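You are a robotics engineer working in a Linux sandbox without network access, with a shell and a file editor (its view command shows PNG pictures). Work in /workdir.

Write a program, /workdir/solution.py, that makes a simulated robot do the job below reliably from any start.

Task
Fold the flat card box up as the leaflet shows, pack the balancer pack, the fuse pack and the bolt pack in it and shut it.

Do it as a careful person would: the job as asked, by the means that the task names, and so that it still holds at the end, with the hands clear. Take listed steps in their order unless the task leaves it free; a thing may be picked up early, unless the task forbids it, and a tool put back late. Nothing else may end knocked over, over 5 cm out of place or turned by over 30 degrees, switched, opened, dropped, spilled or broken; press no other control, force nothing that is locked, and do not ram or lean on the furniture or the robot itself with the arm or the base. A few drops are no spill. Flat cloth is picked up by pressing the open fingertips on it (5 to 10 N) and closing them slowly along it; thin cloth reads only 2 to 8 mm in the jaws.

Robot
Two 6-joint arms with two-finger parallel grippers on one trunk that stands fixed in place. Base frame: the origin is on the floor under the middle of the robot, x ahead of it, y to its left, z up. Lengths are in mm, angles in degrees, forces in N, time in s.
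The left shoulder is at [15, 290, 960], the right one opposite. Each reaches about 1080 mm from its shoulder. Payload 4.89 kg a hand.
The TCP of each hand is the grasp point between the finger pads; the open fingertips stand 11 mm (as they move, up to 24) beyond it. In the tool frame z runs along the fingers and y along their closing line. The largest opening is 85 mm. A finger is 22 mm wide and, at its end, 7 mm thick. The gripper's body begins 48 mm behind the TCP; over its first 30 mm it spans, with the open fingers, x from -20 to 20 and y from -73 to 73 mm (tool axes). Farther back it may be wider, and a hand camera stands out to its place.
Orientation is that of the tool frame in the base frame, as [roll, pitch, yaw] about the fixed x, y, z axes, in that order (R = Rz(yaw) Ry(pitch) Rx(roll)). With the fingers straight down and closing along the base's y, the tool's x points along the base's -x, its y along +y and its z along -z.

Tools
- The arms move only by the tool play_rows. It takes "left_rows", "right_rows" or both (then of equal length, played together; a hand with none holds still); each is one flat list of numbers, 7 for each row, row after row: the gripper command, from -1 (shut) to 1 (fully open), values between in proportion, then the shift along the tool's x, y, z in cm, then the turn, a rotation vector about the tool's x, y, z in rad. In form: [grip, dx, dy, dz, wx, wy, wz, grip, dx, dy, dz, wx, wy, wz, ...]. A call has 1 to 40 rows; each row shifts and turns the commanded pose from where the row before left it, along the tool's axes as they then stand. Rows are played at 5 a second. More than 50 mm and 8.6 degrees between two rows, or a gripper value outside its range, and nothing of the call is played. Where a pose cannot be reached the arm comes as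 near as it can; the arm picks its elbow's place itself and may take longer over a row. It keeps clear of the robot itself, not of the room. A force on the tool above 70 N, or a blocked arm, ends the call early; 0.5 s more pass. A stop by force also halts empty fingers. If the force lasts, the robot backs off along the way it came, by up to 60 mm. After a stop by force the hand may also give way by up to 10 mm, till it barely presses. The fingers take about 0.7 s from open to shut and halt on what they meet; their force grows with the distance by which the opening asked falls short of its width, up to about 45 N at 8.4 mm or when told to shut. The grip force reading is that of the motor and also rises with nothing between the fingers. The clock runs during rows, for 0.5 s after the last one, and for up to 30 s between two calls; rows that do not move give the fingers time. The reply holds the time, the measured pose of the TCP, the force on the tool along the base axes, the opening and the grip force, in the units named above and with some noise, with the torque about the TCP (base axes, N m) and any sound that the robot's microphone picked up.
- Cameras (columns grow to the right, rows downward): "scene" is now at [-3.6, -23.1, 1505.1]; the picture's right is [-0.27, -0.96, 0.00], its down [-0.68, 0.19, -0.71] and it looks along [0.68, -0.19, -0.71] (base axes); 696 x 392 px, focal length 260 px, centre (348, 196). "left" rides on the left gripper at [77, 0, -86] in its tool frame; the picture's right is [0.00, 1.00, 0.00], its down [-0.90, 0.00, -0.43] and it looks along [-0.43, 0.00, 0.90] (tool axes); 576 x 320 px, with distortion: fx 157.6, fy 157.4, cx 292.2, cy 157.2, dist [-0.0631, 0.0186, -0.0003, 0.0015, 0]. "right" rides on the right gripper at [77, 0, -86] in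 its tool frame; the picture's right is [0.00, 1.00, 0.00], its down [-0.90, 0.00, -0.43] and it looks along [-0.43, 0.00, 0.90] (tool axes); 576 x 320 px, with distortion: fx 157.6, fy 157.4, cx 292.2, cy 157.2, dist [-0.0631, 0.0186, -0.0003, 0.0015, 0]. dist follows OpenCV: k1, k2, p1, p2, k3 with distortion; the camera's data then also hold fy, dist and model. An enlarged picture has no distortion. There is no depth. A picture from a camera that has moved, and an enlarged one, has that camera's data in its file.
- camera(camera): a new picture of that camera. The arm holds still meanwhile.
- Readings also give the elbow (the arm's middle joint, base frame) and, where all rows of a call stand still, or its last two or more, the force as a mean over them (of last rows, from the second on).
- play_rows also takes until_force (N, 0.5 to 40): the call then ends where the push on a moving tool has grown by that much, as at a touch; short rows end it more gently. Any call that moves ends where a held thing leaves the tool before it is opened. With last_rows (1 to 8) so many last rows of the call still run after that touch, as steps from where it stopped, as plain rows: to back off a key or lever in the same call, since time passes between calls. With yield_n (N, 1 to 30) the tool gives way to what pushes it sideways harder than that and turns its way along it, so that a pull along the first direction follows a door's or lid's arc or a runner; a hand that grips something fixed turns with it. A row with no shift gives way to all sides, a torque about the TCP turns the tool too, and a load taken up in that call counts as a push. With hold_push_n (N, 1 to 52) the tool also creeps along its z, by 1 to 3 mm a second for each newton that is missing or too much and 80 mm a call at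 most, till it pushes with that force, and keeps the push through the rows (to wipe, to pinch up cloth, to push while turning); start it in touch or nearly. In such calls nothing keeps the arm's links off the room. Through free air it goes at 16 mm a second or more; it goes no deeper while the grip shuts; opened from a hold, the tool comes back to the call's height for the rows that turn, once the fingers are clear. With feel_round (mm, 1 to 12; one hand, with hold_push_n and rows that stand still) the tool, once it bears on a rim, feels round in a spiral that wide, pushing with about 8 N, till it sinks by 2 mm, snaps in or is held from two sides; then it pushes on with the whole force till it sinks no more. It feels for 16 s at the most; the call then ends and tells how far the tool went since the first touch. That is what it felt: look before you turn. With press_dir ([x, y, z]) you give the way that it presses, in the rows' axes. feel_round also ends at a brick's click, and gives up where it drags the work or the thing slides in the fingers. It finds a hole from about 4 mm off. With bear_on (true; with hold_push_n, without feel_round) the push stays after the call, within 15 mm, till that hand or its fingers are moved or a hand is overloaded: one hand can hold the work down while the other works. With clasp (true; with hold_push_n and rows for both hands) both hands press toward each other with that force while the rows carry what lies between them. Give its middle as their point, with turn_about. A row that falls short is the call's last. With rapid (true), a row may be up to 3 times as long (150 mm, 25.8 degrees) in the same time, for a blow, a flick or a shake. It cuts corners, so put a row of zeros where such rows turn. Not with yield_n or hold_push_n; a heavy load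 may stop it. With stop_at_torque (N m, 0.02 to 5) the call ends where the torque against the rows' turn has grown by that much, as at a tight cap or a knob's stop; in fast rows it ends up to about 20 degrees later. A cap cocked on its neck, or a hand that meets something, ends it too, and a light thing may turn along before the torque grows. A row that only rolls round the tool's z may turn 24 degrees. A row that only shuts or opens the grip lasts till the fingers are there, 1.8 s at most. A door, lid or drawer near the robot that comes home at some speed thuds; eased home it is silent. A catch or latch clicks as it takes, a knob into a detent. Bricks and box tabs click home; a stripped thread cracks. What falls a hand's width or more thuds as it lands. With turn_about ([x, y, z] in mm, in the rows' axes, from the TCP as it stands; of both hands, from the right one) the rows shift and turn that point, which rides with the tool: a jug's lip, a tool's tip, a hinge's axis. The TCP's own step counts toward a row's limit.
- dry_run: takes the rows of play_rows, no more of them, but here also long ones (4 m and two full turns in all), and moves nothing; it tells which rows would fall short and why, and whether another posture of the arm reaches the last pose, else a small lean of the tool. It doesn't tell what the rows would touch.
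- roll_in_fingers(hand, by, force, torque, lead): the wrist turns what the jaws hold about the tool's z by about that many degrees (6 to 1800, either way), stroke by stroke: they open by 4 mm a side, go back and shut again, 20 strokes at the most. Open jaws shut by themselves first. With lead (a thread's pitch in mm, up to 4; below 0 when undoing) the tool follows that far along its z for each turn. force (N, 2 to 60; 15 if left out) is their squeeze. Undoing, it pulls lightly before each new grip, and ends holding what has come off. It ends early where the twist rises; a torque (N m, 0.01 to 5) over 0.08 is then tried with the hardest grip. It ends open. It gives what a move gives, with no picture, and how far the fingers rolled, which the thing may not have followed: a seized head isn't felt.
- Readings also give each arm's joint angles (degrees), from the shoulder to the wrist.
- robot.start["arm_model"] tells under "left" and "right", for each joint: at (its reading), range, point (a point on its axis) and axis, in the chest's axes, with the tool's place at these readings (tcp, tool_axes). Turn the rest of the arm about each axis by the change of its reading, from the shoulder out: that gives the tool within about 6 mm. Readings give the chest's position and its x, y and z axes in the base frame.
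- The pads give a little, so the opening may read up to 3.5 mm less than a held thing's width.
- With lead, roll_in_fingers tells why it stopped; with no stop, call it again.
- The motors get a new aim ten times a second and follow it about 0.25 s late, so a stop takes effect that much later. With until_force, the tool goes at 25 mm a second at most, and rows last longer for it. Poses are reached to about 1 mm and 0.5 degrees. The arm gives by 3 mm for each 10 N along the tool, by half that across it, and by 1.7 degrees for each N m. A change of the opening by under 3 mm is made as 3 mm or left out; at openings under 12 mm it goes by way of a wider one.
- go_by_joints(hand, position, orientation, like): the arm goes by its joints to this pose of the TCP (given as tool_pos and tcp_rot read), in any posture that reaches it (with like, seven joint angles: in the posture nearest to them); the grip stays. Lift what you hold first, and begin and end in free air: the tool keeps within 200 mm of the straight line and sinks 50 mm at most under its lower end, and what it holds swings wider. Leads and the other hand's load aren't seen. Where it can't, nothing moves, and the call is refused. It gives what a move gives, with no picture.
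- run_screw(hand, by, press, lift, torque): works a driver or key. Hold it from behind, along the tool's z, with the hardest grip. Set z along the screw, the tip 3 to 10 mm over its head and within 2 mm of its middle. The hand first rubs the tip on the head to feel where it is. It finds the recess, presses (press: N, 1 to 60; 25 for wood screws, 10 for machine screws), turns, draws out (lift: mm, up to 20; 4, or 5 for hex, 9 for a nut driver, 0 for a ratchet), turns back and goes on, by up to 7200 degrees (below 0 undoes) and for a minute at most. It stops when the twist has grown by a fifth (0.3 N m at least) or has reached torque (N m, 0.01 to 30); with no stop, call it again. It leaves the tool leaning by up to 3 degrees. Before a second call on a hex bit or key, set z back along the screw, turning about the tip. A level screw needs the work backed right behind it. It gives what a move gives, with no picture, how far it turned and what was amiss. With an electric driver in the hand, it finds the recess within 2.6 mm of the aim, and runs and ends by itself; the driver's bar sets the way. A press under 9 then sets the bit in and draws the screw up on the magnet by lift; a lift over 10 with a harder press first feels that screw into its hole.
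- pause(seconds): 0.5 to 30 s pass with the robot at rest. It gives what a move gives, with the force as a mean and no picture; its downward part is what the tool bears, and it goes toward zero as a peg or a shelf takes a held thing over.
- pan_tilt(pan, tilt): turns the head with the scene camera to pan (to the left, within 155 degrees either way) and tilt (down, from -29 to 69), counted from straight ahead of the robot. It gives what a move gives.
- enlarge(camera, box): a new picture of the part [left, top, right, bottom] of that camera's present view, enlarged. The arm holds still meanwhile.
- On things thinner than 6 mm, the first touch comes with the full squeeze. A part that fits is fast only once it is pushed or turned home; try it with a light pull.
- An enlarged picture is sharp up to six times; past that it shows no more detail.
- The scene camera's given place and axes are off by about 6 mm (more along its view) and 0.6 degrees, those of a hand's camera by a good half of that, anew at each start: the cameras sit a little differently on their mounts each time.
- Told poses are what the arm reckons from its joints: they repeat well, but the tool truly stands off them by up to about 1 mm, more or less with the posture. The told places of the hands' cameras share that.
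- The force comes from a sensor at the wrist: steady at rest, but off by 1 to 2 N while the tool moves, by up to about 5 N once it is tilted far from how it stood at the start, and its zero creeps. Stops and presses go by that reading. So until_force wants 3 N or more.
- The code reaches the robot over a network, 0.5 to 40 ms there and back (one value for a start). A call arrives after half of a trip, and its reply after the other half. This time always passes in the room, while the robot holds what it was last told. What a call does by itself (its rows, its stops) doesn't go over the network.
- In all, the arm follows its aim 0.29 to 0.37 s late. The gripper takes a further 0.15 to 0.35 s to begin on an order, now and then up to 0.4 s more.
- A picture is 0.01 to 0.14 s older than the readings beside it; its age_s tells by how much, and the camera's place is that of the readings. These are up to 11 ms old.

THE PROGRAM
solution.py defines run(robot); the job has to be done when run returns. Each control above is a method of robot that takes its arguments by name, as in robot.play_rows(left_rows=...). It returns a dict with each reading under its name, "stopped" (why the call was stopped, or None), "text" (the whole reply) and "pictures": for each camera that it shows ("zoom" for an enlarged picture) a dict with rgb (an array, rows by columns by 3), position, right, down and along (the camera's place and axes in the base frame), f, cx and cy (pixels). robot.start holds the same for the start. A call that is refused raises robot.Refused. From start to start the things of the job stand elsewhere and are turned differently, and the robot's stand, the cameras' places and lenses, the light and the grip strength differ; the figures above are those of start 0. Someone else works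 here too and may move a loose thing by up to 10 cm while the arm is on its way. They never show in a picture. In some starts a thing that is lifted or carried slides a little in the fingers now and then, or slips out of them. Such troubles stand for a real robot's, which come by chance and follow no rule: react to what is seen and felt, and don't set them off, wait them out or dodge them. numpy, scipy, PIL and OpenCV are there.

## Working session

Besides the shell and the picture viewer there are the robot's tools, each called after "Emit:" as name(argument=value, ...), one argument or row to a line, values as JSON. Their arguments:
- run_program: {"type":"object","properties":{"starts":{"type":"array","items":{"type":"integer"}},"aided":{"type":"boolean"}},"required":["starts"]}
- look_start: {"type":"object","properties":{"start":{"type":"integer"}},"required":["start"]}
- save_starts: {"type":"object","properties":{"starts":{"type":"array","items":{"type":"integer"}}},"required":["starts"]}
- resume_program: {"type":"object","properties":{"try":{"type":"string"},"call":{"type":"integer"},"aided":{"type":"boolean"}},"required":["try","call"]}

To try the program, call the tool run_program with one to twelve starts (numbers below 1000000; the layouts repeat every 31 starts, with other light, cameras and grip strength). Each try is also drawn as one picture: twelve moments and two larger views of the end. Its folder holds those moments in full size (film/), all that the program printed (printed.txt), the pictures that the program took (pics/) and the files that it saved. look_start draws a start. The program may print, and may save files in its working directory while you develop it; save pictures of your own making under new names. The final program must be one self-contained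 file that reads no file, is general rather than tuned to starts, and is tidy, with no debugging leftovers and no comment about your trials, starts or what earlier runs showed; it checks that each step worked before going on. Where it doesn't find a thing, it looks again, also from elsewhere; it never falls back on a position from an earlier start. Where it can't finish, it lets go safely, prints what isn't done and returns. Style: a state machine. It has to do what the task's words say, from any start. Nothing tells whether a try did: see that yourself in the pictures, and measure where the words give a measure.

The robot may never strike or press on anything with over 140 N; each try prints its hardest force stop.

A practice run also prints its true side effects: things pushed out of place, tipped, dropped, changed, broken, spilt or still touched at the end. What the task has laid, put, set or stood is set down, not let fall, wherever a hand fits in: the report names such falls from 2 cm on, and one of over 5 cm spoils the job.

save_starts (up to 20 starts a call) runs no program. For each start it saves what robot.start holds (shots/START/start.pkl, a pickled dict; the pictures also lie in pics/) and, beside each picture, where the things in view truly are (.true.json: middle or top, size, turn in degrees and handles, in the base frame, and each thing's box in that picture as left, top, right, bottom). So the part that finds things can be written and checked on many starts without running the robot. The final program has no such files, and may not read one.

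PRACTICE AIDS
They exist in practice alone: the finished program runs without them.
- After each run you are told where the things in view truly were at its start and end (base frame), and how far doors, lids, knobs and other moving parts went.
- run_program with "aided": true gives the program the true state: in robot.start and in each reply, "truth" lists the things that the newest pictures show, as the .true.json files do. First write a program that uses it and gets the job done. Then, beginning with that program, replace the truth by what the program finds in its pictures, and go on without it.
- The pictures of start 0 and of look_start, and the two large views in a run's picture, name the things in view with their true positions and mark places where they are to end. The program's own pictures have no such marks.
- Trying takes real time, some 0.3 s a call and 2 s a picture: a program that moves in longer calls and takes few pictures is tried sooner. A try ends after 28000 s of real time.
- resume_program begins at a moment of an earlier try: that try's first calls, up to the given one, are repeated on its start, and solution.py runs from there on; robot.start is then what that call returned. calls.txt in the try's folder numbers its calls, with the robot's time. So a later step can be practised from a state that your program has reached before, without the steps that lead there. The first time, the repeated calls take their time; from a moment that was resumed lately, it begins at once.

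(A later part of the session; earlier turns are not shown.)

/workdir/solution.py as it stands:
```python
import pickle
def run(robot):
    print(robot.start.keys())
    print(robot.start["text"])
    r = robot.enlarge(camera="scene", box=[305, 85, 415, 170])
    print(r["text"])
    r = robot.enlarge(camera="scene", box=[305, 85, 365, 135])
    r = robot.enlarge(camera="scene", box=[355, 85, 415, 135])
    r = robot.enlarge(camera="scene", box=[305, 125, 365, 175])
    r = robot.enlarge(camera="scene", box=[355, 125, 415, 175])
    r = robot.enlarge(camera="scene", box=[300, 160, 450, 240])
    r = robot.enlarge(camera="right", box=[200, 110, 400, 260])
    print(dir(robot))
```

View /workdir/runs/002_start0/pics/001_zoom.png

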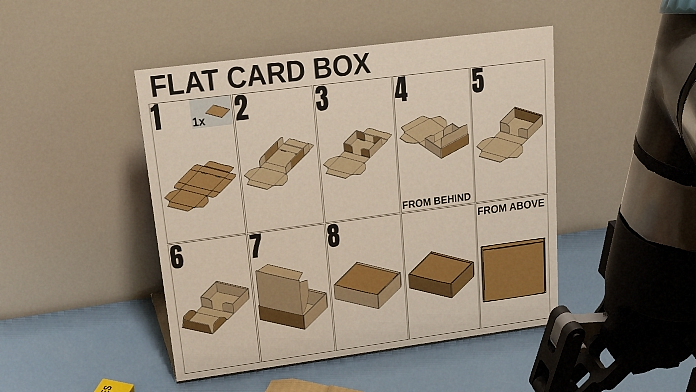

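View /workdir/runs/002_start0/pics/006_zoom.png

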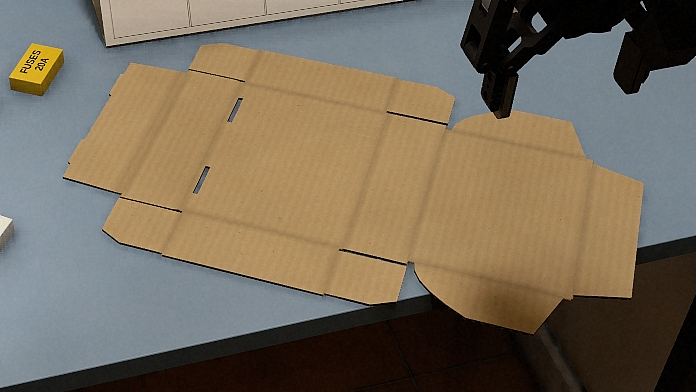

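View /workdir/runs/002_start0/pics/007_zoom.png

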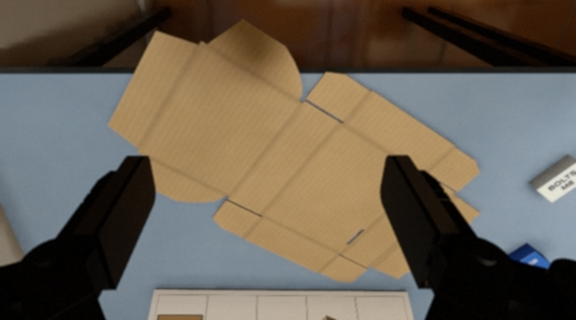

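View /workdir/runs/002_start0/film.png

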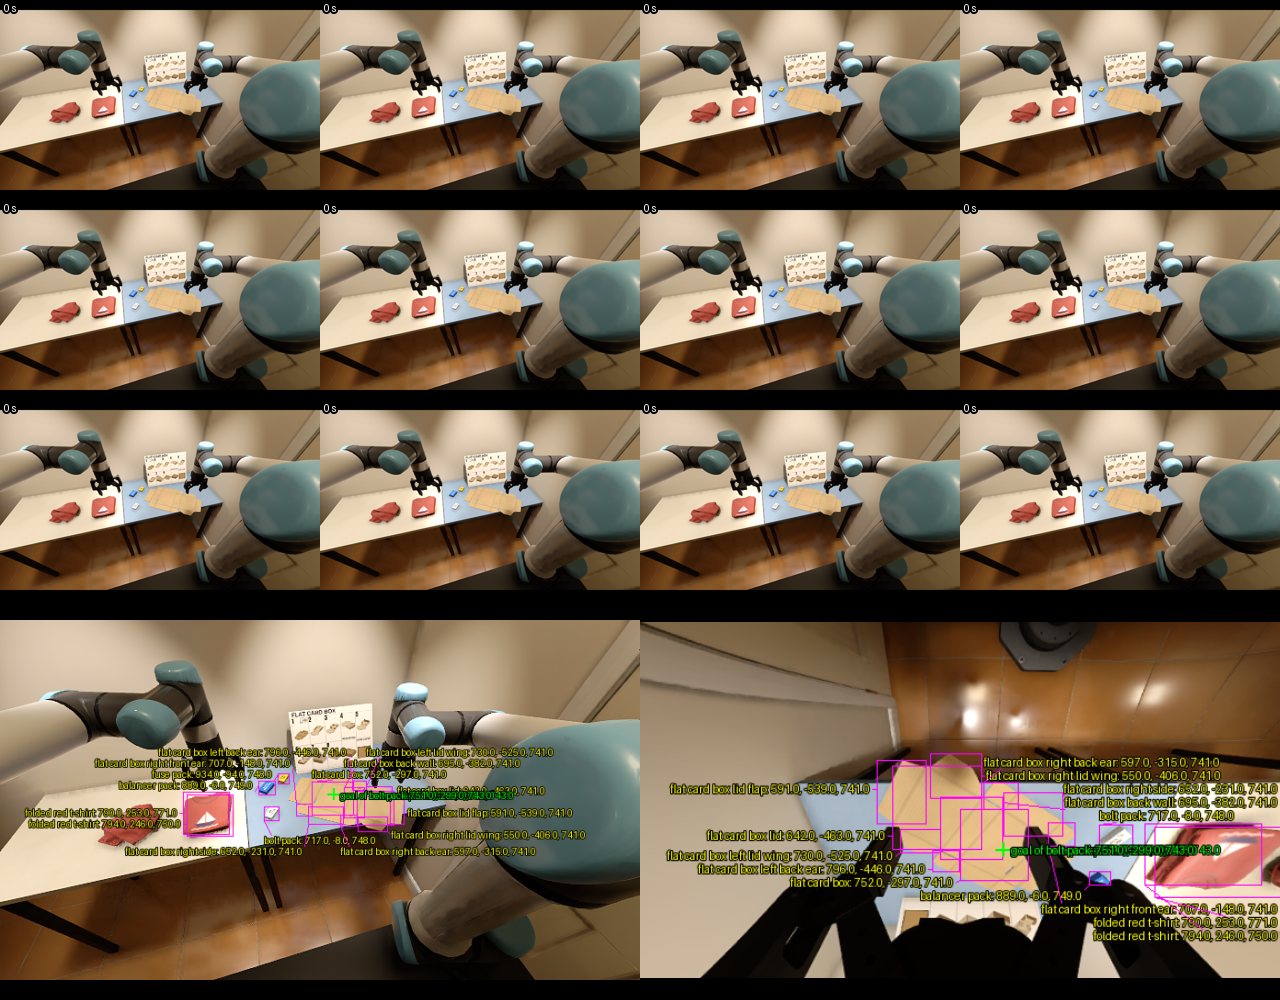

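```bash
cd /workdir; mkdir -p v; python3 -c "
from PIL import Image
ims=[Image.open(f'runs/002_start0/pics/00{i}_zoom.png') for i in (2,3,4,5)]
w,h=ims[0].size
o=Image.new('RGB',(2*w,2*h))
for k,im in enumerate(ims): o.paste(im,((k%2)*w,(k//2)*h))
o.save('v/leaf.png')
for g in range(2):
  o=Image.new('RGB',(696*3,392*4))
  for k in range(12):
    s=g*12+k
    if s<20: o.paste(Image.open(f'shots/{s}/pics/000_scene.png'),((k%3)*696,(k//3)*392))
  o.save(f'v/starts{g}.png')
"
python3 - <<'EOF'
import json,pickle,glob
for s in range(20):
    T={}
    for f in glob.glob(f'/workdir/shots/{s}/pics/*.true.json'):
        for t in json.load(open(f))['things']: T[t['name']]=t
    st=pickle.load(open(f'/workdir/shots/{s}/start.pkl','rb'))
    print(s, st['left_tool_pos'], st['right_tool_pos'], st['chest position'], st['head pan, tilt'])
    for n,t in T.items():
        if 'size' in t: print('    ',n,t.get('centre',t.get('top')),t['size'],t['yaw'])
EOF
```

```text
0 [550.5, 108.5, 1079.4] [511.8, -397.0, 1005.3] [-0.1, 0.1, 960.1] [-15.7, 44.9]
     flat card box [752.0, -297.0, 741.0] [183.0, 148.0, 3.0] 147.0
     balancer pack [889.0, -6.0, 749.0] [72.0, 46.0, 18.0] 141.0
     flat card box inside [751.0, -299.0, 743.0] [156.0, 111.0] 147.0
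     fuse pack [934.0, -94.0, 748.0] [56.0, 34.0, 17.0] -33.0
     bolt pack [717.0, -8.0, 748.0] [60.0, 36.0, 17.0] 142.0
     folded red t-shirt [794.0, 246.0, 750.0] [189.0, 229.0, 21.0] -91.0
1 [590.2, 183.3, 977.0] [547.3, -380.6, 983.8] [-0.1, -0.1, 960.1] [-5.5, 43.7]
     flat card box [820.0, -302.0, 741.0] [183.0, 148.0, 3.0] 153.0
     balancer pack [1019.0, -111.0, 749.0] [72.0, 46.0, 18.0] 92.0
     flat card box inside [819.0, -303.0, 743.0] [156.0, 111.0] 153.0
     fuse pack [878.0, -76.0, 748.0] [56.0, 34.0, 17.0] 11.0
     bolt pack [815.0, -11.0, 748.0] [60.0, 36.0, 17.0] -5.0
     folded red t-shirt [894.0, 196.0, 750.0] [189.0, 229.0, 21.0] -91.0
2 [551.7, 98.1, 1040.5] [590.0, -357.6, 991.2] [0.1, -0.0, 959.8] [-8.1, 44.3]
     flat card box [715.0, -257.0, 741.0] [183.0, 148.0, 3.0] -159.0
     balancer pack [639.0, 29.0, 749.0] [72.0, 46.0, 18.0] -158.0
     flat card box inside [716.0, -259.0, 743.0] [156.0, 111.0] -159.0
     fuse pack [761.0, 38.0, 748.0] [56.0, 34.0, 17.0] 116.0
     bolt pack [914.0, -130.0, 748.0] [60.0, 36.0, 17.0] -67.0
3 [559.2, 39.8, 1060.1] [571.2, -434.1, 1035.1] [0.1, -0.1, 959.9] [-14.9, 41.2]
     flat card box [803.0, -397.0, 741.0] [183.0, 148.0, 3.0] 168.0
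     balancer pack [1030.0, -114.0, 749.0] [72.0, 46.0, 18.0] 178.0
     flat card box inside [803.0, -398.0, 743.0] [156.0, 111.0] 168.0
     fuse pack [895.0, -150.0, 748.0] [56.0, 34.0, 17.0] -39.0
     bolt pack [771.0, -126.0, 748.0] [60.0, 36.0, 17.0] -60.0
4 [535.6, 166.3, 1022.3] [590.0, -303.1, 1048.1] [0.2, -0.1, 960.0] [-16.2, 45.7]
     flat card box [752.0, -304.0, 741.0] [183.0, 148.0, 3.0] 176.0
     balancer pack [960.0, -14.0, 749.0] [72.0, 46.0, 18.0] 12.0
     flat card box inside [752.0, -305.0, 743.0] [156.0, 111.0] 176.0
     fuse pack [696.0, -24.0, 748.0] [56.0, 34.0, 17.0] -53.0
     bolt pack [845.0, 25.0, 748.0] [60.0, 36.0, 17.0] -100.0
     folded red t-shirt [840.0, 253.0, 771.0] [189.0, 229.0, 21.0] -89.0
5 [596.0, 169.4, 985.0] [528.9, -403.8, 1063.8] [0.0, 0.0, 960.0] [-11.5, 42.8]
     flat card box [843.0, -273.0, 741.0] [183.0, 148.0, 3.0] -175.0
     balancer pack [902.0, -20.0, 749.0] [72.0, 46.0, 18.0] -155.0
     flat card box inside [843.0, -275.0, 743.0] [156.0, 111.0] -175.0
     fuse pack [754.0, 9.0, 748.0] [56.0, 34.0, 17.0] 64.0
     bolt pack [849.0, 62.0, 748.0] [60.0, 36.0, 17.0] -157.0
     folded red t-shirt [894.0, 246.0, 750.0] [189.0, 229.0, 21.0] -91.0
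6 [540.2, 149.3, 1021.2] [546.7, -393.8, 1059.3] [-0.1, 0.3, 960.0] [-32.3, 33.9]
     flat card box [867.0, -354.0, 741.0] [183.0, 148.0, 3.0] -175.0
     balancer pack [724.0, -151.0, 749.0] [72.0, 46.0, 18.0] 58.0
     flat card box inside [867.0, -355.0, 743.0] [156.0, 111.0] -175.0
     fuse pack [964.0, -93.0, 748.0] [56.0, 34.0, 17.0] 147.0
     bolt pack [779.0, -11.0, 748.0] [60.0, 36.0, 17.0] -172.0
     folded red t-shirt [894.0, 196.0, 750.0] [189.0, 229.0, 21.0] -91.0
7 [549.0, 114.9, 1005.2] [518.7, -394.2, 1052.3] [0.0, 0.0, 959.9] [-10.1, 46.7]
     flat card box [764.0, -314.0, 741.0] [183.0, 148.0, 3.0] 171.0
     balancer pack [702.0, 15.0, 749.0] [72.0, 46.0, 18.0] -179.0
     flat card box inside [764.0, -316.0, 743.0] [156.0, 111.0] 171.0
     fuse pack [604.0, 33.0, 748.0] [56.0, 34.0, 17.0] 105.0
     bolt pack [799.0, -1.0, 748.0] [60.0, 36.0, 17.0] 109.0
     folded red t-shirt [794.0, 246.0, 750.0] [189.0, 229.0, 21.0] -91.0
8 [598.2, 143.3, 1070.3] [598.0, -391.0, 1027.0] [-0.0, -0.0, 959.9] [-14.3, 41.4]
     flat card box [874.0, -387.0, 741.0] [183.0, 148.0, 3.0] 156.0
     balancer pack [903.0, -93.0, 749.0] [72.0, 46.0, 18.0] 82.0
     flat card box inside [873.0, -388.0, 743.0] [156.0, 111.0] 156.0
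     fuse pack [802.0, -168.0, 748.0] [56.0, 34.0, 17.0] -167.0
     bolt pack [797.0, -70.0, 748.0] [60.0, 36.0, 17.0] 141.0
     folded red t-shirt [940.0, 153.0, 771.0] [189.0, 229.0, 21.0] -89.0
9 [547.9, 117.4, 1080.6] [674.5, -444.7, 1059.1] [-0.1, 0.1, 959.9] [-8.4, 43.0]
     flat card box [741.0, -273.0, 741.0] [183.0, 148.0, 3.0] -177.0
     balancer pack [1004.0, 16.0, 749.0] [72.0, 46.0, 18.0] 147.0
     flat card box inside [741.0, -275.0, 743.0] [156.0, 111.0] -177.0
     fuse pack [975.0, -87.0, 748.0] [56.0, 34.0, 17.0] -7.0
     bolt pack [786.0, 66.0, 748.0] [60.0, 36.0, 17.0] -43.0
10 [532.6, 174.4, 1010.5] [539.8, -368.2, 1011.3] [0.0, -0.1, 960.0] [-0.5, 28.6]
     flat card box [820.0, -282.0, 741.0] [183.0, 148.0, 3.0] -171.0
     balancer pack [944.0, 20.0, 749.0] [72.0, 46.0, 18.0] 87.0
     flat card box inside [821.0, -284.0, 743.0] [156.0, 111.0] -171.0
     fuse pack [838.0, 4.0, 748.0] [56.0, 34.0, 17.0] 135.0
     bolt pack [962.0, -80.0, 748.0] [60.0, 36.0, 17.0] 29.0
     folded red t-shirt [894.0, 246.0, 750.0] [189.0, 229.0, 21.0] -91.0
11 [557.9, 53.2, 1035.2] [628.7, -496.1, 1020.4] [0.2, -0.3, 960.1] [-12.7, 41.7]
     flat card box [829.0, -357.0, 741.0] [183.0, 148.0, 3.0] 169.0
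     balancer pack [959.0, -31.0, 749.0] [72.0, 46.0, 18.0] 13.0
     flat card box inside [828.0, -359.0, 743.0] [156.0, 111.0] 169.0
     fuse pack [748.0, -50.0, 748.0] [56.0, 34.0, 17.0] -67.0
     bolt pack [739.0, -119.0, 748.0] [60.0, 36.0, 17.0] 178.0
12 [554.3, 82.6, 1017.0] [569.3, -367.6, 1077.4] [0.1, 0.1, 959.9] [-12.1, 42.2]
     flat card box [760.0, -228.0, 741.0] [183.0, 148.0, 3.0] -178.0
     balancer pack [940.0, -14.0, 749.0] [72.0, 46.0, 18.0] 29.0
     flat card box inside [760.0, -230.0, 743.0] [156.0, 111.0] -178.0
     fuse pack [835.0, 14.0, 748.0] [56.0, 34.0, 17.0] -106.0
     bolt pack [958.0, -131.0, 748.0] [60.0, 36.0, 17.0] 30.0
     folded red t-shirt [844.0, 196.0, 750.0] [189.0, 229.0, 21.0] -91.0
13 [553.8, 84.2, 1015.1] [524.6, -362.9, 1028.6] [-0.1, -0.1, 959.9] [-16.4, 43.0]
     flat card box [836.0, -356.0, 741.0] [183.0, 148.0, 3.0] -168.0
     balancer pack [965.0, -103.0, 749.0] [72.0, 46.0, 18.0] 28.0
     flat card box inside [836.0, -357.0, 743.0] [156.0, 111.0] -168.0
     fuse pack [857.0, -70.0, 748.0] [56.0, 34.0, 17.0] -169.0
     bolt pack [750.0, -41.0, 748.0] [60.0, 36.0, 17.0] -113.0
     folded red t-shirt [894.0, 146.0, 750.0] [189.0, 229.0, 21.0] -91.0
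14 [552.3, 95.2, 1002.6] [622.8, -425.3, 988.4] [-0.0, -0.0, 960.0] [-32.6, 37.2]
     flat card box [725.0, -300.0, 741.0] [183.0, 148.0, 3.0] -167.0
     balancer pack [632.0, -31.0, 749.0] [72.0, 46.0, 18.0] -58.0
     flat card box inside [726.0, -302.0, 743.0] [156.0, 111.0] -167.0
     fuse pack [988.0, -154.0, 748.0] [56.0, 34.0, 17.0] 34.0
     bolt pack [744.0, -49.0, 748.0] [60.0, 36.0, 17.0] -8.0
     folded red t-shirt [794.0, 146.0, 750.0] [189.0, 229.0, 21.0] -91.0
15 [560.6, 1.9, 1018.5] [507.5, -426.1, 1077.3] [-0.1, 0.0, 959.9] [-19.9, 42.0]
     flat card box [782.0, -412.0, 741.0] [183.0, 148.0, 3.0] 168.0
     balancer pack [988.0, -58.0, 749.0] [72.0, 46.0, 18.0] -20.0
     flat card box inside [782.0, -414.0, 743.0] [156.0, 111.0] 168.0
     fuse pack [882.0, -154.0, 748.0] [56.0, 34.0, 17.0] 109.0
     bolt pack [783.0, -159.0, 748.0] [60.0, 36.0, 17.0] 55.0
     folded red t-shirt [844.0, 146.0, 750.0] [189.0, 229.0, 21.0] -91.0
16 [637.4, 224.8, 1020.7] [607.5, -316.0, 990.5] [0.1, 0.1, 960.0] [-13.0, 44.2]
     flat card box [785.0, -260.0, 741.0] [183.0, 148.0, 3.0] 156.0
     balancer pack [1008.0, -123.0, 749.0] [72.0, 46.0, 18.0] -15.0
     flat card box inside [784.0, -261.0, 743.0] [156.0, 111.0] 156.0
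     fuse pack [833.0, 5.0, 748.0] [56.0, 34.0, 17.0] 74.0
     bolt pack [679.0, 47.0, 748.0] [60.0, 36.0, 17.0] -28.0
     folded red t-shirt [844.0, 246.0, 750.0] [189.0, 229.0, 21.0] -91.0
17 [679.2, 189.8, 980.2] [609.1, -350.1, 975.7] [0.1, -0.1, 959.9] [-8.9, 41.1]
     flat card box [815.0, -309.0, 741.0] [183.0, 148.0, 3.0] 179.0
     balancer pack [782.0, -17.0, 749.0] [72.0, 46.0, 18.0] -92.0
     flat card box inside [815.0, -311.0, 743.0] [156.0, 111.0] 179.0
     fuse pack [867.0, -28.0, 748.0] [56.0, 34.0, 17.0] -73.0
     bolt pack [1016.0, -77.0, 748.0] [60.0, 36.0, 17.0] 96.0
     folded red t-shirt [844.0, 196.0, 750.0] [189.0, 229.0, 21.0] -91.0
18 [550.9, 104.3, 1048.7] [516.9, -385.3, 995.2] [-0.2, -0.1, 959.9] [-8.5, 41.9]
     flat card box [834.0, -310.0, 741.0] [183.0, 148.0, 3.0] 173.0
     balancer pack [974.0, -29.0, 749.0] [72.0, 46.0, 18.0] -45.0
     flat card box inside [834.0, -312.0, 743.0] [156.0, 111.0] 173.0
     fuse pack [819.0, 57.0, 748.0] [56.0, 34.0, 17.0] 113.0
     bolt pack [737.0, 27.0, 748.0] [60.0, 36.0, 17.0] 65.0
     folded red t-shirt [844.0, 246.0, 750.0] [189.0, 229.0, 21.0] -91.0
19 [704.2, 249.1, 976.1] [672.2, -419.7, 1041.8] [-0.0, -0.0, 960.0] [-12.2, 43.7]
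     flat card box [827.0, -224.0, 741.0] [183.0, 148.0, 3.0] 145.0
     balancer pack [830.0, 72.0, 749.0] [72.0, 46.0, 18.0] -86.0
     flat card box inside [826.0, -226.0, 743.0] [156.0, 111.0] 145.0
     fuse pack [730.0, -1.0, 748.0] [56.0, 34.0, 17.0] -105.0
     bolt pack [970.0, -20.0, 748.0] [60.0, 36.0, 17.0] -82.0
     folded red t-shirt [894.0, 246.0, 750.0] [189.0, 229.0, 21.0] -91.0
```

View /workdir/v/leaf.png

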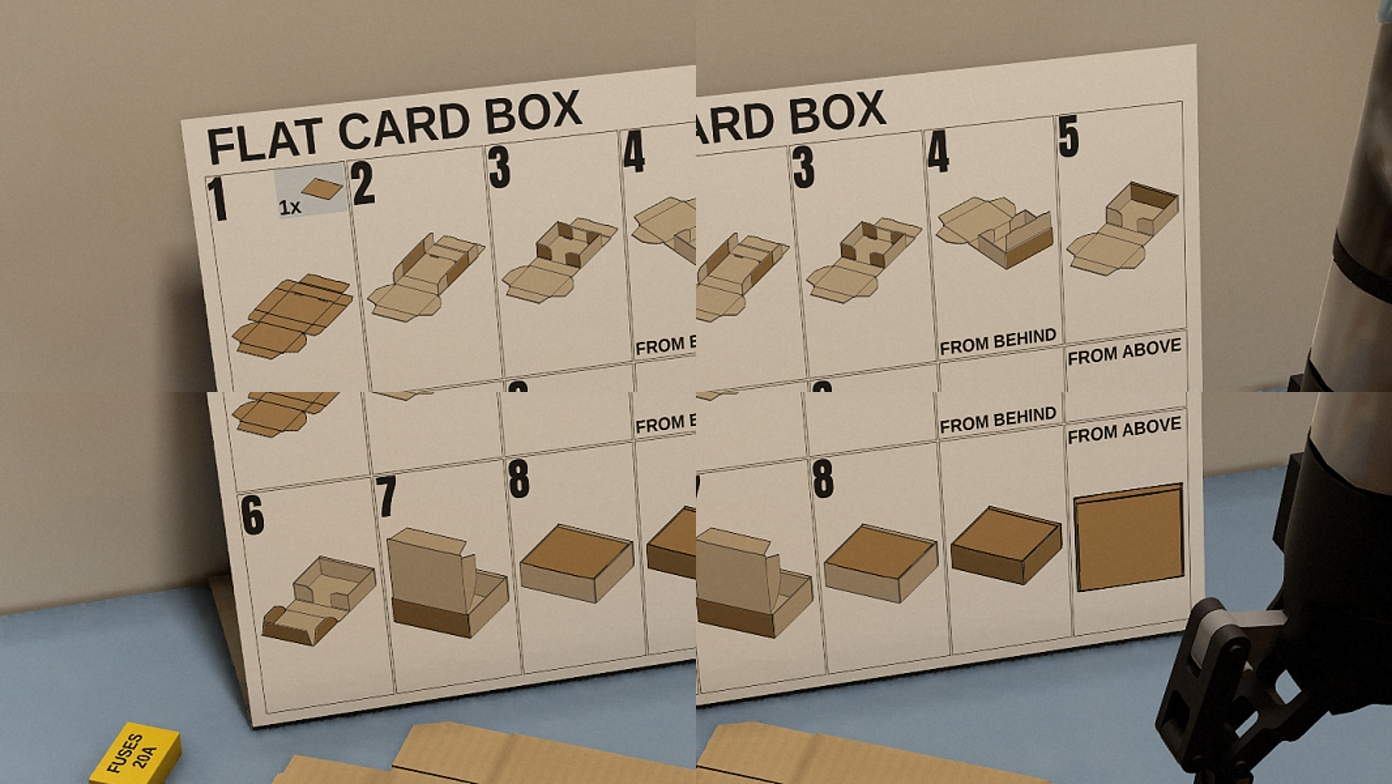

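View /workdir/v/starts0.png

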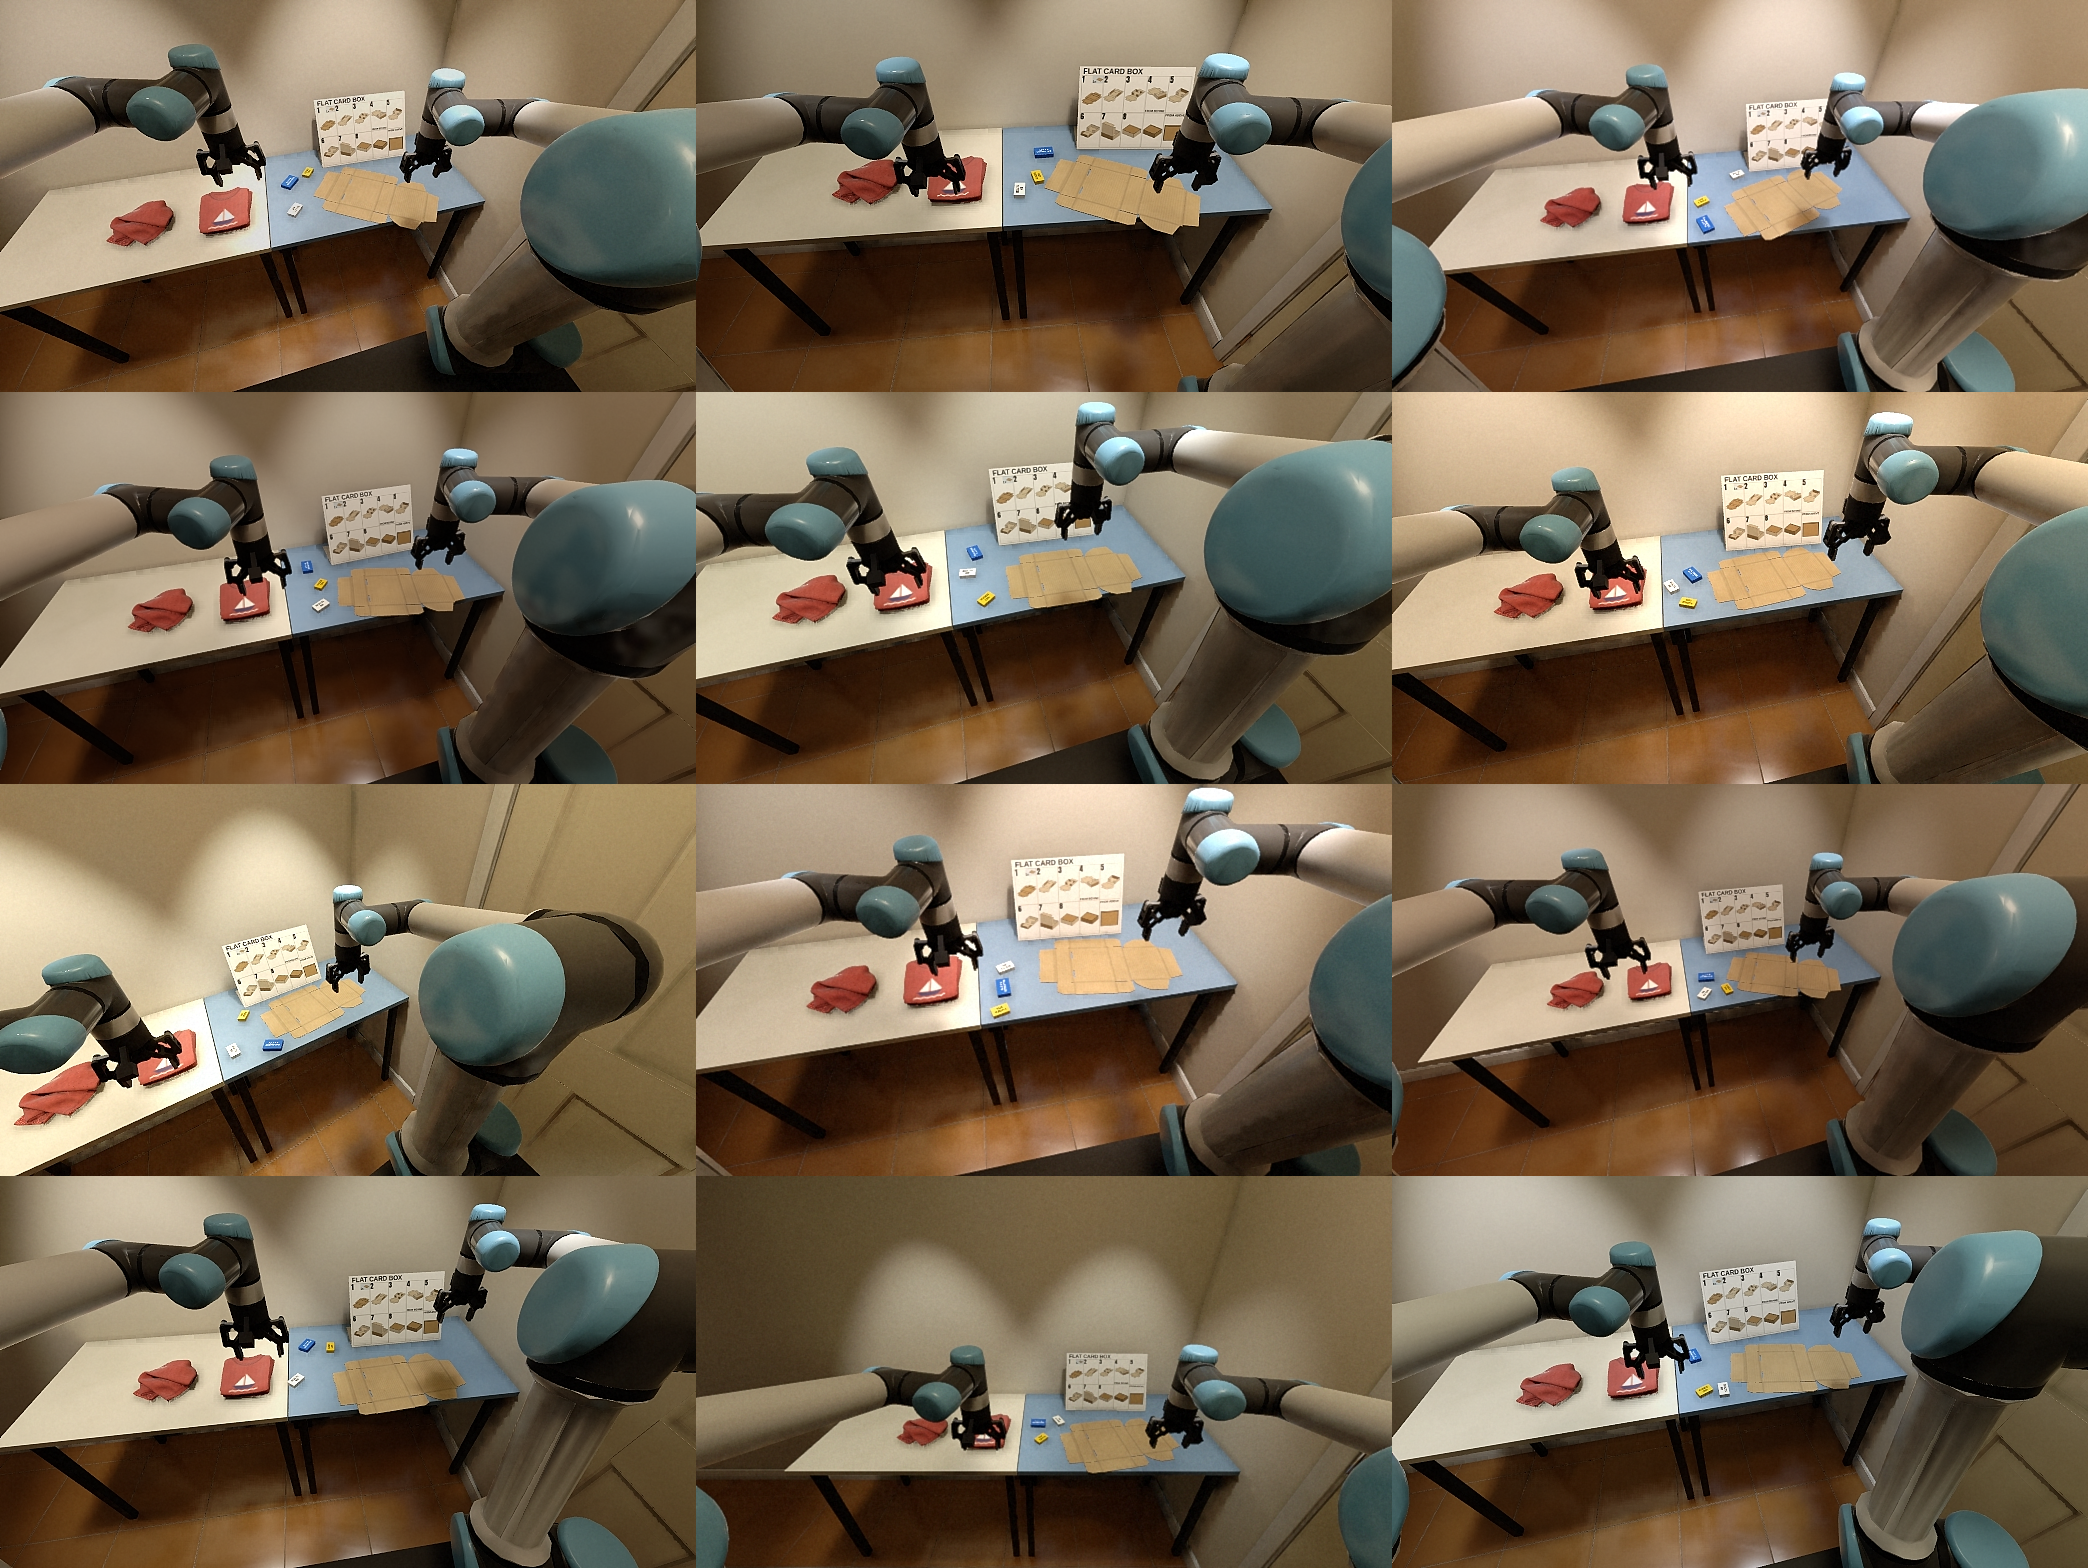

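```bash
cd /workdir; python3 - <<'EOF'
import json,pickle,glob,numpy as np
from collections import defaultdict
D=defaultdict(list)
for s in range(20):
    T={}
    for f in glob.glob(f'/workdir/shots/{s}/pics/*.true.json'):
        for t in json.load(open(f))['things']: T[t['name']]=t
    b=T['flat card box']; c=np.array(b['centre']); 
    a=np.radians(b['yaw'])
    if 'flat card box lid flap' in T:
        d=np.array(T['flat card box lid flap']['centre'])-c
        a=np.arctan2(d[1],d[0])-np.pi/2
    R=np.array([[np.cos(a),-np.sin(a),0],[np.sin(a),np.cos(a),0],[0,0,1]])
    for n,t in T.items():
        if 'pivot' in t:
            h=t.get('handles',[c])[0]
            D[n].append(np.r_[(np.array(t['centre'])-c)@R,(np.array(t['pivot'])-c)@R,np.array(t['axis'])@R,(np.array(h)-c)@R,t['shut_open']])
        elif n not in D: D[n]=[]
np.set_printoptions(precision=1,suppress=True,linewidth=200)
for n,v in D.items():
    if v: print(f'{n:32s}',len(v),np.mean(v,0))
    else: print(n)
EOF
```

```text
flat card box
balancer pack
flat card box inside
fuse pack
bolt pack
flat card box right lid wing     20 [107.7 201.7   0.   86.9 198.6   0.    0.   -1.    0.  125.8 215.    0.   90.    0. ]
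flat card box right back ear     20 [119.  100.2   0.  119.6  70.8   0.    1.    0.    0.  114.6 122.9   0.   90.    0. ]
flat card box lid                17 [ -0.1 198.4   0.   -0.1 129.2   0.    1.   -0.    0.    0.    0.    0.   90.    0. ]
flat card box lid flap           11 [  0.  290.3   0.    0.1 267.1   0.    1.    0.    0.   -0.2 306.2   0.   90.    0. ]
flat card box back wall          18 [ -0.1 102.    0.    0.   74.2   0.    1.    0.    0.    0.    0.    0.   90.    0. ]
flat card box right side         20 [119.2   0.1   0.   91.4   0.2   0.    0.   -1.    0.    0.    0.    0.   90.    0. ]
flat card box left lid wing      6 [-107.9  201.7    0.   -87.2  198.3    0.    -0.     1.     0.  -126.   214.9    0.    90.     0. ]
flat card box left back ear      9 [-118.9  100.1    0.  -119.6   70.7    0.     1.    -0.     0.  -108.1  122.9    0.    90.     0. ]
flat card box right front ear    20 [ 119.   -99.7    0.   119.8  -70.6    0.    -1.    -0.     0.   114.8 -122.5    0.    90.     0. ]
folded red t-shirt
flat card box front wall         12 [   0.  -101.8    0.    -0.2  -74.1    0.    -1.     0.     0.     0.     0.     0.    90.     0. ]
flat card box wall top           7 [  -0.2 -132.8    0.    -0.4 -129.     0.    -1.    -0.     0.     0.     0.     0.    90.     0. ]
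flat card box inner wall         9 [   0.2 -163.     0.    -0.1 -135.9    0.    -1.    -0.     0.     0.  -182.     0.    90.     0. ]
flat card box left side          4 [-119.3    0.6    0.   -91.4    0.2    0.     0.     1.     0.     0.     0.     0.    90.     0. ]
```

```bash
cd /workdir; pip list 2>/dev/null | head -50; which gcc g++ cc; cat > ortho.py <<'EOF'
import numpy as np, cv2, pickle, json
from PIL import Image
def loadpic(p):
    d=json.load(open(p.replace('.png','.json'))); d['rgb']=np.array(Image.open(p).convert('RGB')); return d
def project(pic,P):
    d=np.asarray(P,float)-pic['position']
    z=d@np.array(pic['along']); x=d@np.array(pic['right'])/z; y=d@np.array(pic['down'])/z
    if pic.get('dist') is not None:
        k1,k2,p1,p2,k3=pic['dist']; r=x*x+y*y; g=1+k1*r+k2*r*r+k3*r**3
        x,y=x*g+2*p1*x*y+p2*(r+2*x*x), y*g+p1*(r+2*y*y)+2*p2*x*y
    return np.stack([pic['cx']+pic['f']*x,pic['cy']+pic.get('fy',pic['f'])*y],-1)
def ortho(pic,x0,x1,y0,y1,s,z=740):
    X,Y=np.meshgrid(np.arange(x1,x0,-s),np.arange(y1,y0,-s),indexing='ij')
    uv=project(pic,np.stack([X,Y,X*0+z],-1)).astype(np.float32)-0.5
    return cv2.remap(pic['rgb'],uv[...,0],uv[...,1],cv2.INTER_LINEAR)
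if __name__=='__main__':
    t=[]
    for s in range(20):
        st=pickle.load(open(f'shots/{s}/start.pkl','rb'))
        o=ortho(st['pictures']['scene'],450,1300,-1000,400,3).copy()
        for x in range(500,1300,100): cv2.line(o,(0,(1300-x)//3),(8,(1300-x)//3),(255,255,0)); cv2.putText(o,str(x),(10,(1300-x)//3+3),0,0.3,(0,0,0))
        for y in range(-900,400,100): cv2.line(o,((400-y)//3,276),((400-y)//3,284),(255,255,0)); cv2.putText(o,str(y//100),((400-y)//3-5,272),0,0.3,(255,255,0))
        cv2.putText(o,str(s),(60,20),0,0.6,(255,0,0))
        t.append(o)
    Image.fromarray(np.vstack([np.hstack(t[i*4:i*4+4]) for i in range(5)])).save('v/ortho.png')
EOF
python3 ortho.py
```

```text
which: no gcc in (/usr/local/sbin:/usr/local/bin:/usr/sbin:/usr/bin:/sbin:/bin)
which: no g++ in (/usr/local/sbin:/usr/local/bin:/usr/sbin:/usr/bin:/sbin:/bin)
which: no cc in (/usr/local/sbin:/usr/local/bin:/usr/sbin:/usr/bin:/sbin:/bin)
```

View /workdir/v/ortho.png

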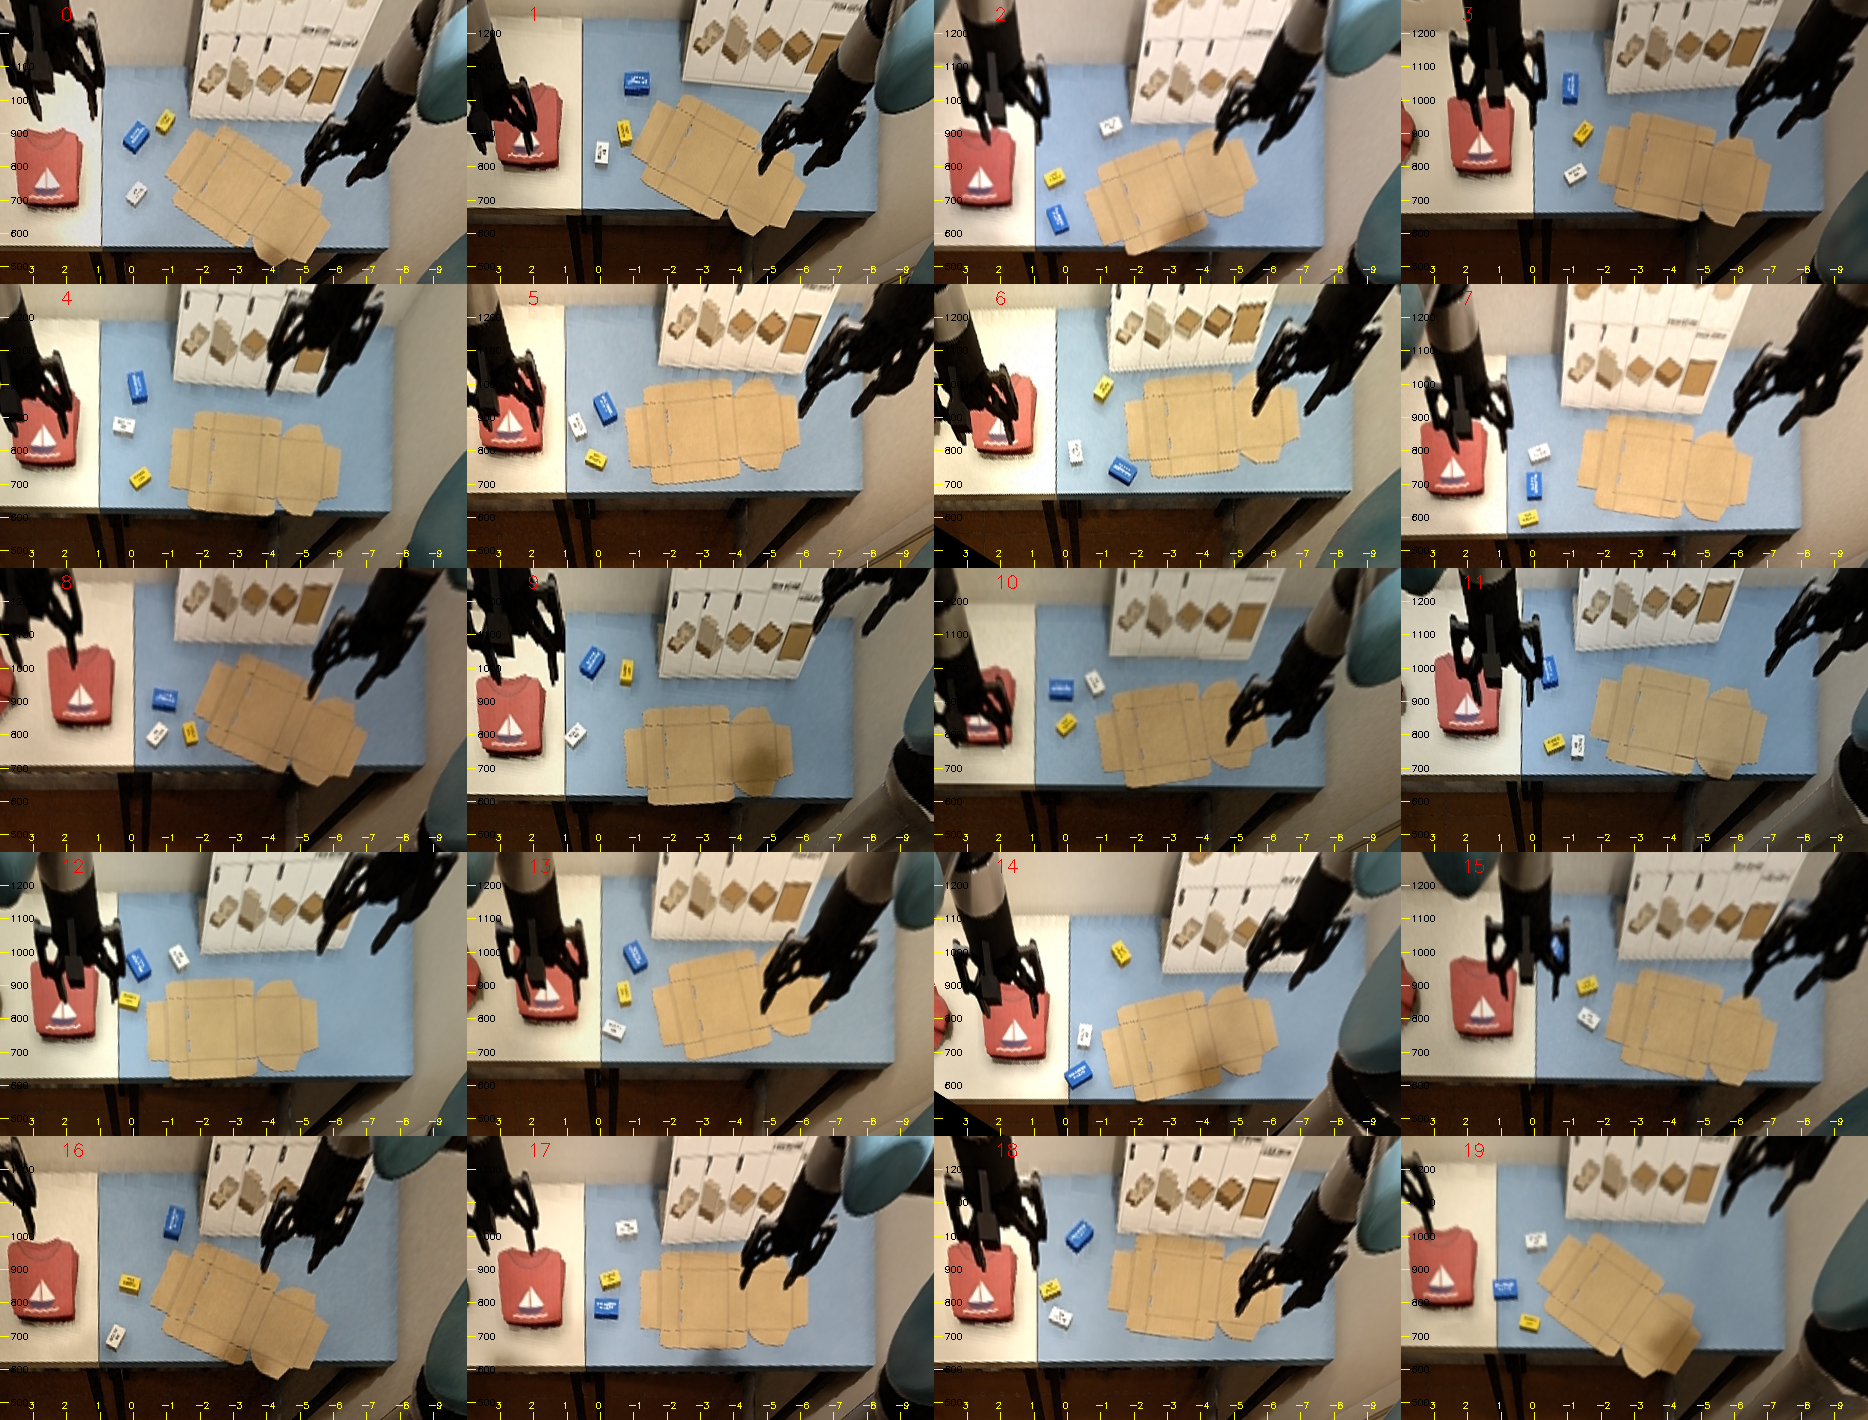

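```bash
cd /workdir; python3 -c "
import importlib
for m in ['numpy','scipy','cv2','PIL','matplotlib','numba']:
    try: print(m, importlib.import_module(m).__version__)
    except Exception as e: print(m,'no')
"
mkdir -p dev; cat > dev/lib0.py <<'EOF'
import numpy as np, cv2
from scipy.spatial.transform import Rotation as Rot
np.set_printoptions(precision=1,suppress=True,linewidth=200)
A=lambda *a: np.array(a,float)
def unit(v): v=np.asarray(v,float); return v/np.linalg.norm(v)
def frame(z,x):
    z=unit(z); x=np.asarray(x,float); x=unit(x-z*(x@z)); return np.c_[x,np.cross(z,x),z]
def framey(z,y):
    z=unit(z); y=np.asarray(y,float); y=unit(y-z*(y@z)); return np.c_[np.cross(y,z),y,z]
def rz(a): return Rot.from_euler('z',a,degrees=True).as_matrix()
def rot(ax,a): return Rot.from_rotvec(unit(ax)*np.radians(a)).as_matrix()
class Bot:
    def __init__(s,robot):
        s.r=robot; s.last=robot.start; s.cmd={}; s.T={}
        for h in ('left','right'): s.sync(h); 
        s.g={h:min(85,max(0,s.last[h+'_gripper_width'])) for h in ('left','right')}
        for h in s.g:
            if s.g[h]<4: s.g[h]=0
        s.note(robot.start)
    def note(s,r):
        for t in r.get('truth') or []: s.T[t['name'].replace('flat card box ','')]=t
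    def meas(s,h): return A(*s.last[h+'_tool_pos']),Rot.from_euler('xyz',s.last[h+'_tcp_rot'],degrees=True).as_matrix()
    def sync(s,h): s.cmd[h]=s.meas(h)
    def F(s,h): return A(*s.last[h+'_ft_force'])
    def interp(s,h,way,step,turn):
        p,R=s.cmd[h]; out=[]
        for w in way:
            q=p if w[0] is None else np.asarray(w[0],float); Q=R if w[1] is None else w[1]
            rv=Rot.from_matrix(R.T@Q).as_rotvec()
            n=max(1,int(np.ceil(max(np.linalg.norm(q-p)/step,np.degrees(np.linalg.norm(rv))/turn))))
            if len(w)>2: s.g[h]=w[2]
            for i in range(1,n+1): out.append((p+(q-p)*i/n,R@Rot.from_rotvec(rv*i/n).as_matrix(),s.g[h]))
            p,R=q,Q
        return out
    def move(s,left=None,right=None,step=40,turn=8,still=0,say=None,**kw):
        P={h:s.interp(h,w,step,turn) for h,w in (('left',left),('right',right)) if w}
        n=max(map(len,P.values()))+still
        for h in P: P[h]+=[P[h][-1]]*(n-len(P[h]))
        for i in range(0,n,40):
            a={}
            for h in P:
                p,R=s.cmd[h]; rows=[]
                for q,Q,g in P[h][i:i+40]:
                    rows+=[g/42.5-1,*(R.T@(q-p)/10),*Rot.from_matrix(R.T@Q).as_rotvec()]; p,R=q,Q
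                s.cmd[h]=p,R; a[h+'_rows']=[float(v) for v in rows]
            s.last=s.r.play_rows(**a,**kw); s.note(s.last)
            if s.last['stopped']:
                print('   STOP',s.last['stopped'])
                for h in P: s.sync(h)
                break
        if say is not None:
            for h in P: print(say,h,'t',s.last['time_s'],'p',s.meas(h)[0],'err',s.meas(h)[0]-s.cmd[h][0],'F',s.F(h),'w',s.last[h+'_gripper_width'])
        return s.last
    def joints(s,h,p,R,like=None):
        kw={} if like is None else dict(like=list(map(float,like)))
        s.last=s.r.go_by_joints(hand=h,position=list(map(float,p)),orientation=list(map(float,Rot.from_matrix(R).as_euler('xyz',degrees=True))),**kw); s.sync(h)
    def angles(s):
        print('  ',{n:round(t['now']) for n,t in s.T.items() if 'now' in t and abs(t['now'])>0.5}, s.T['flat card box']['centre'],s.T['flat card box']['yaw'],s.T['flat card box']['tilt'])
def project(pic,P):
    d=np.asarray(P,float)-pic['position']
    z=d@np.array(pic['along']); x=d@np.array(pic['right'])/z; y=d@np.array(pic['down'])/z
    if pic.get('dist') is not None:
        k1,k2,p1,p2,k3=pic['dist']; r=x*x+y*y; g=1+k1*r+k2*r*r+k3*r**3
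        x,y=x*g+2*p1*x*y+p2*(r+2*x*x), y*g+p1*(r+2*y*y)+2*p2*x*y
    return np.stack([pic['cx']+pic['f']*x,pic['cy']+pic.get('fy',pic['f'])*y],-1)
EOF
cat > dev/e1.py <<'EOF'
def run(robot):
    b=Bot(robot)
    print(type(robot.start['truth']), robot.start['pictures']['left'].keys())
    sc=robot.start['pictures']['scene']
    def zs(P,w=120):
        u,v=project(sc,P); r=robot.enlarge(camera='scene',box=[u-w/2,v-w*.28,u+w/2,v+w*.28]); b.note(r); return r
    # right camera straight above the box
    R=frame([-0.43,0,-0.9],[-1,0,0])
    p=A(741,-330,1080)-R@A(77,0,-86)
    r=b.move(right=[(p,R,0)],say='a'); print(r['text']); print(r.keys(), r['pictures'].keys())
    r=robot.enlarge(camera='right',box=[150,80,435,238]); print(r['text'],r.keys(),[t['name'] for t in r.get('truth',[])])
    for u in (160,280):
        for v in (80,150):
            robot.enlarge(camera='right',box=[u,v,u+150,v+84])
    # left gripper seen by the right camera
    R=frame([0,0.9,-0.43],[0,0,1])
    R=frame([0,1,0],[0,0,1])
    b.move(left=[(A(560,60,1000),frame([0,0,-1],[-1,0,0]),0)],say='b')
    zs(A(560,60,1050),160)
    b.move(left=[(A(450,60,1150),frame([-0.5,-0.6,-0.6],[0.7,0,-0.7]),0)],say='c')
    zs(A(450,90,1180),200)
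    b.move(left=[(None,None,85)]*5,say='c')
    zs(A(450,90,1180),200)
    # press on the floor
    R=frame([0,0,-1],[-1,0,0])
    b.move(right=[(A(741,-273,780),R,0)],say='d')
    r=b.move(right=[(A(741,-273,755),R,0)],step=2,until_force=4,say='e'); print(r['text'])
    r=b.move(right=[(None,None)]*3,say='f')
    p=b.cmd['right'][0]
    r=b.move(right=[(p-A(0,0,3),None)],still=3,say='g')
    r=b.move(right=[(None,None)]*3,say='h')
    r=b.move(right=[(None,None)]*3,say='h')
    r=b.move(right=[(p+A(10,0,-3),None)],step=3,still=3,say='i')
    r=b.move(right=[(p+A(30,0,-3),None)],step=3,still=3,say='i')
    r=b.move(right=[(p+A(30,0,30),None)],still=3,say='j')
    zs(A(741,-330,740),180); b.angles()
EOF
cat dev/lib0.py dev/e1.py > solution.py
```

```text
numpy 2.3.5
scipy 1.16.1
cv2 4.12.0
PIL 12.3.0
matplotlib no
numba no
```

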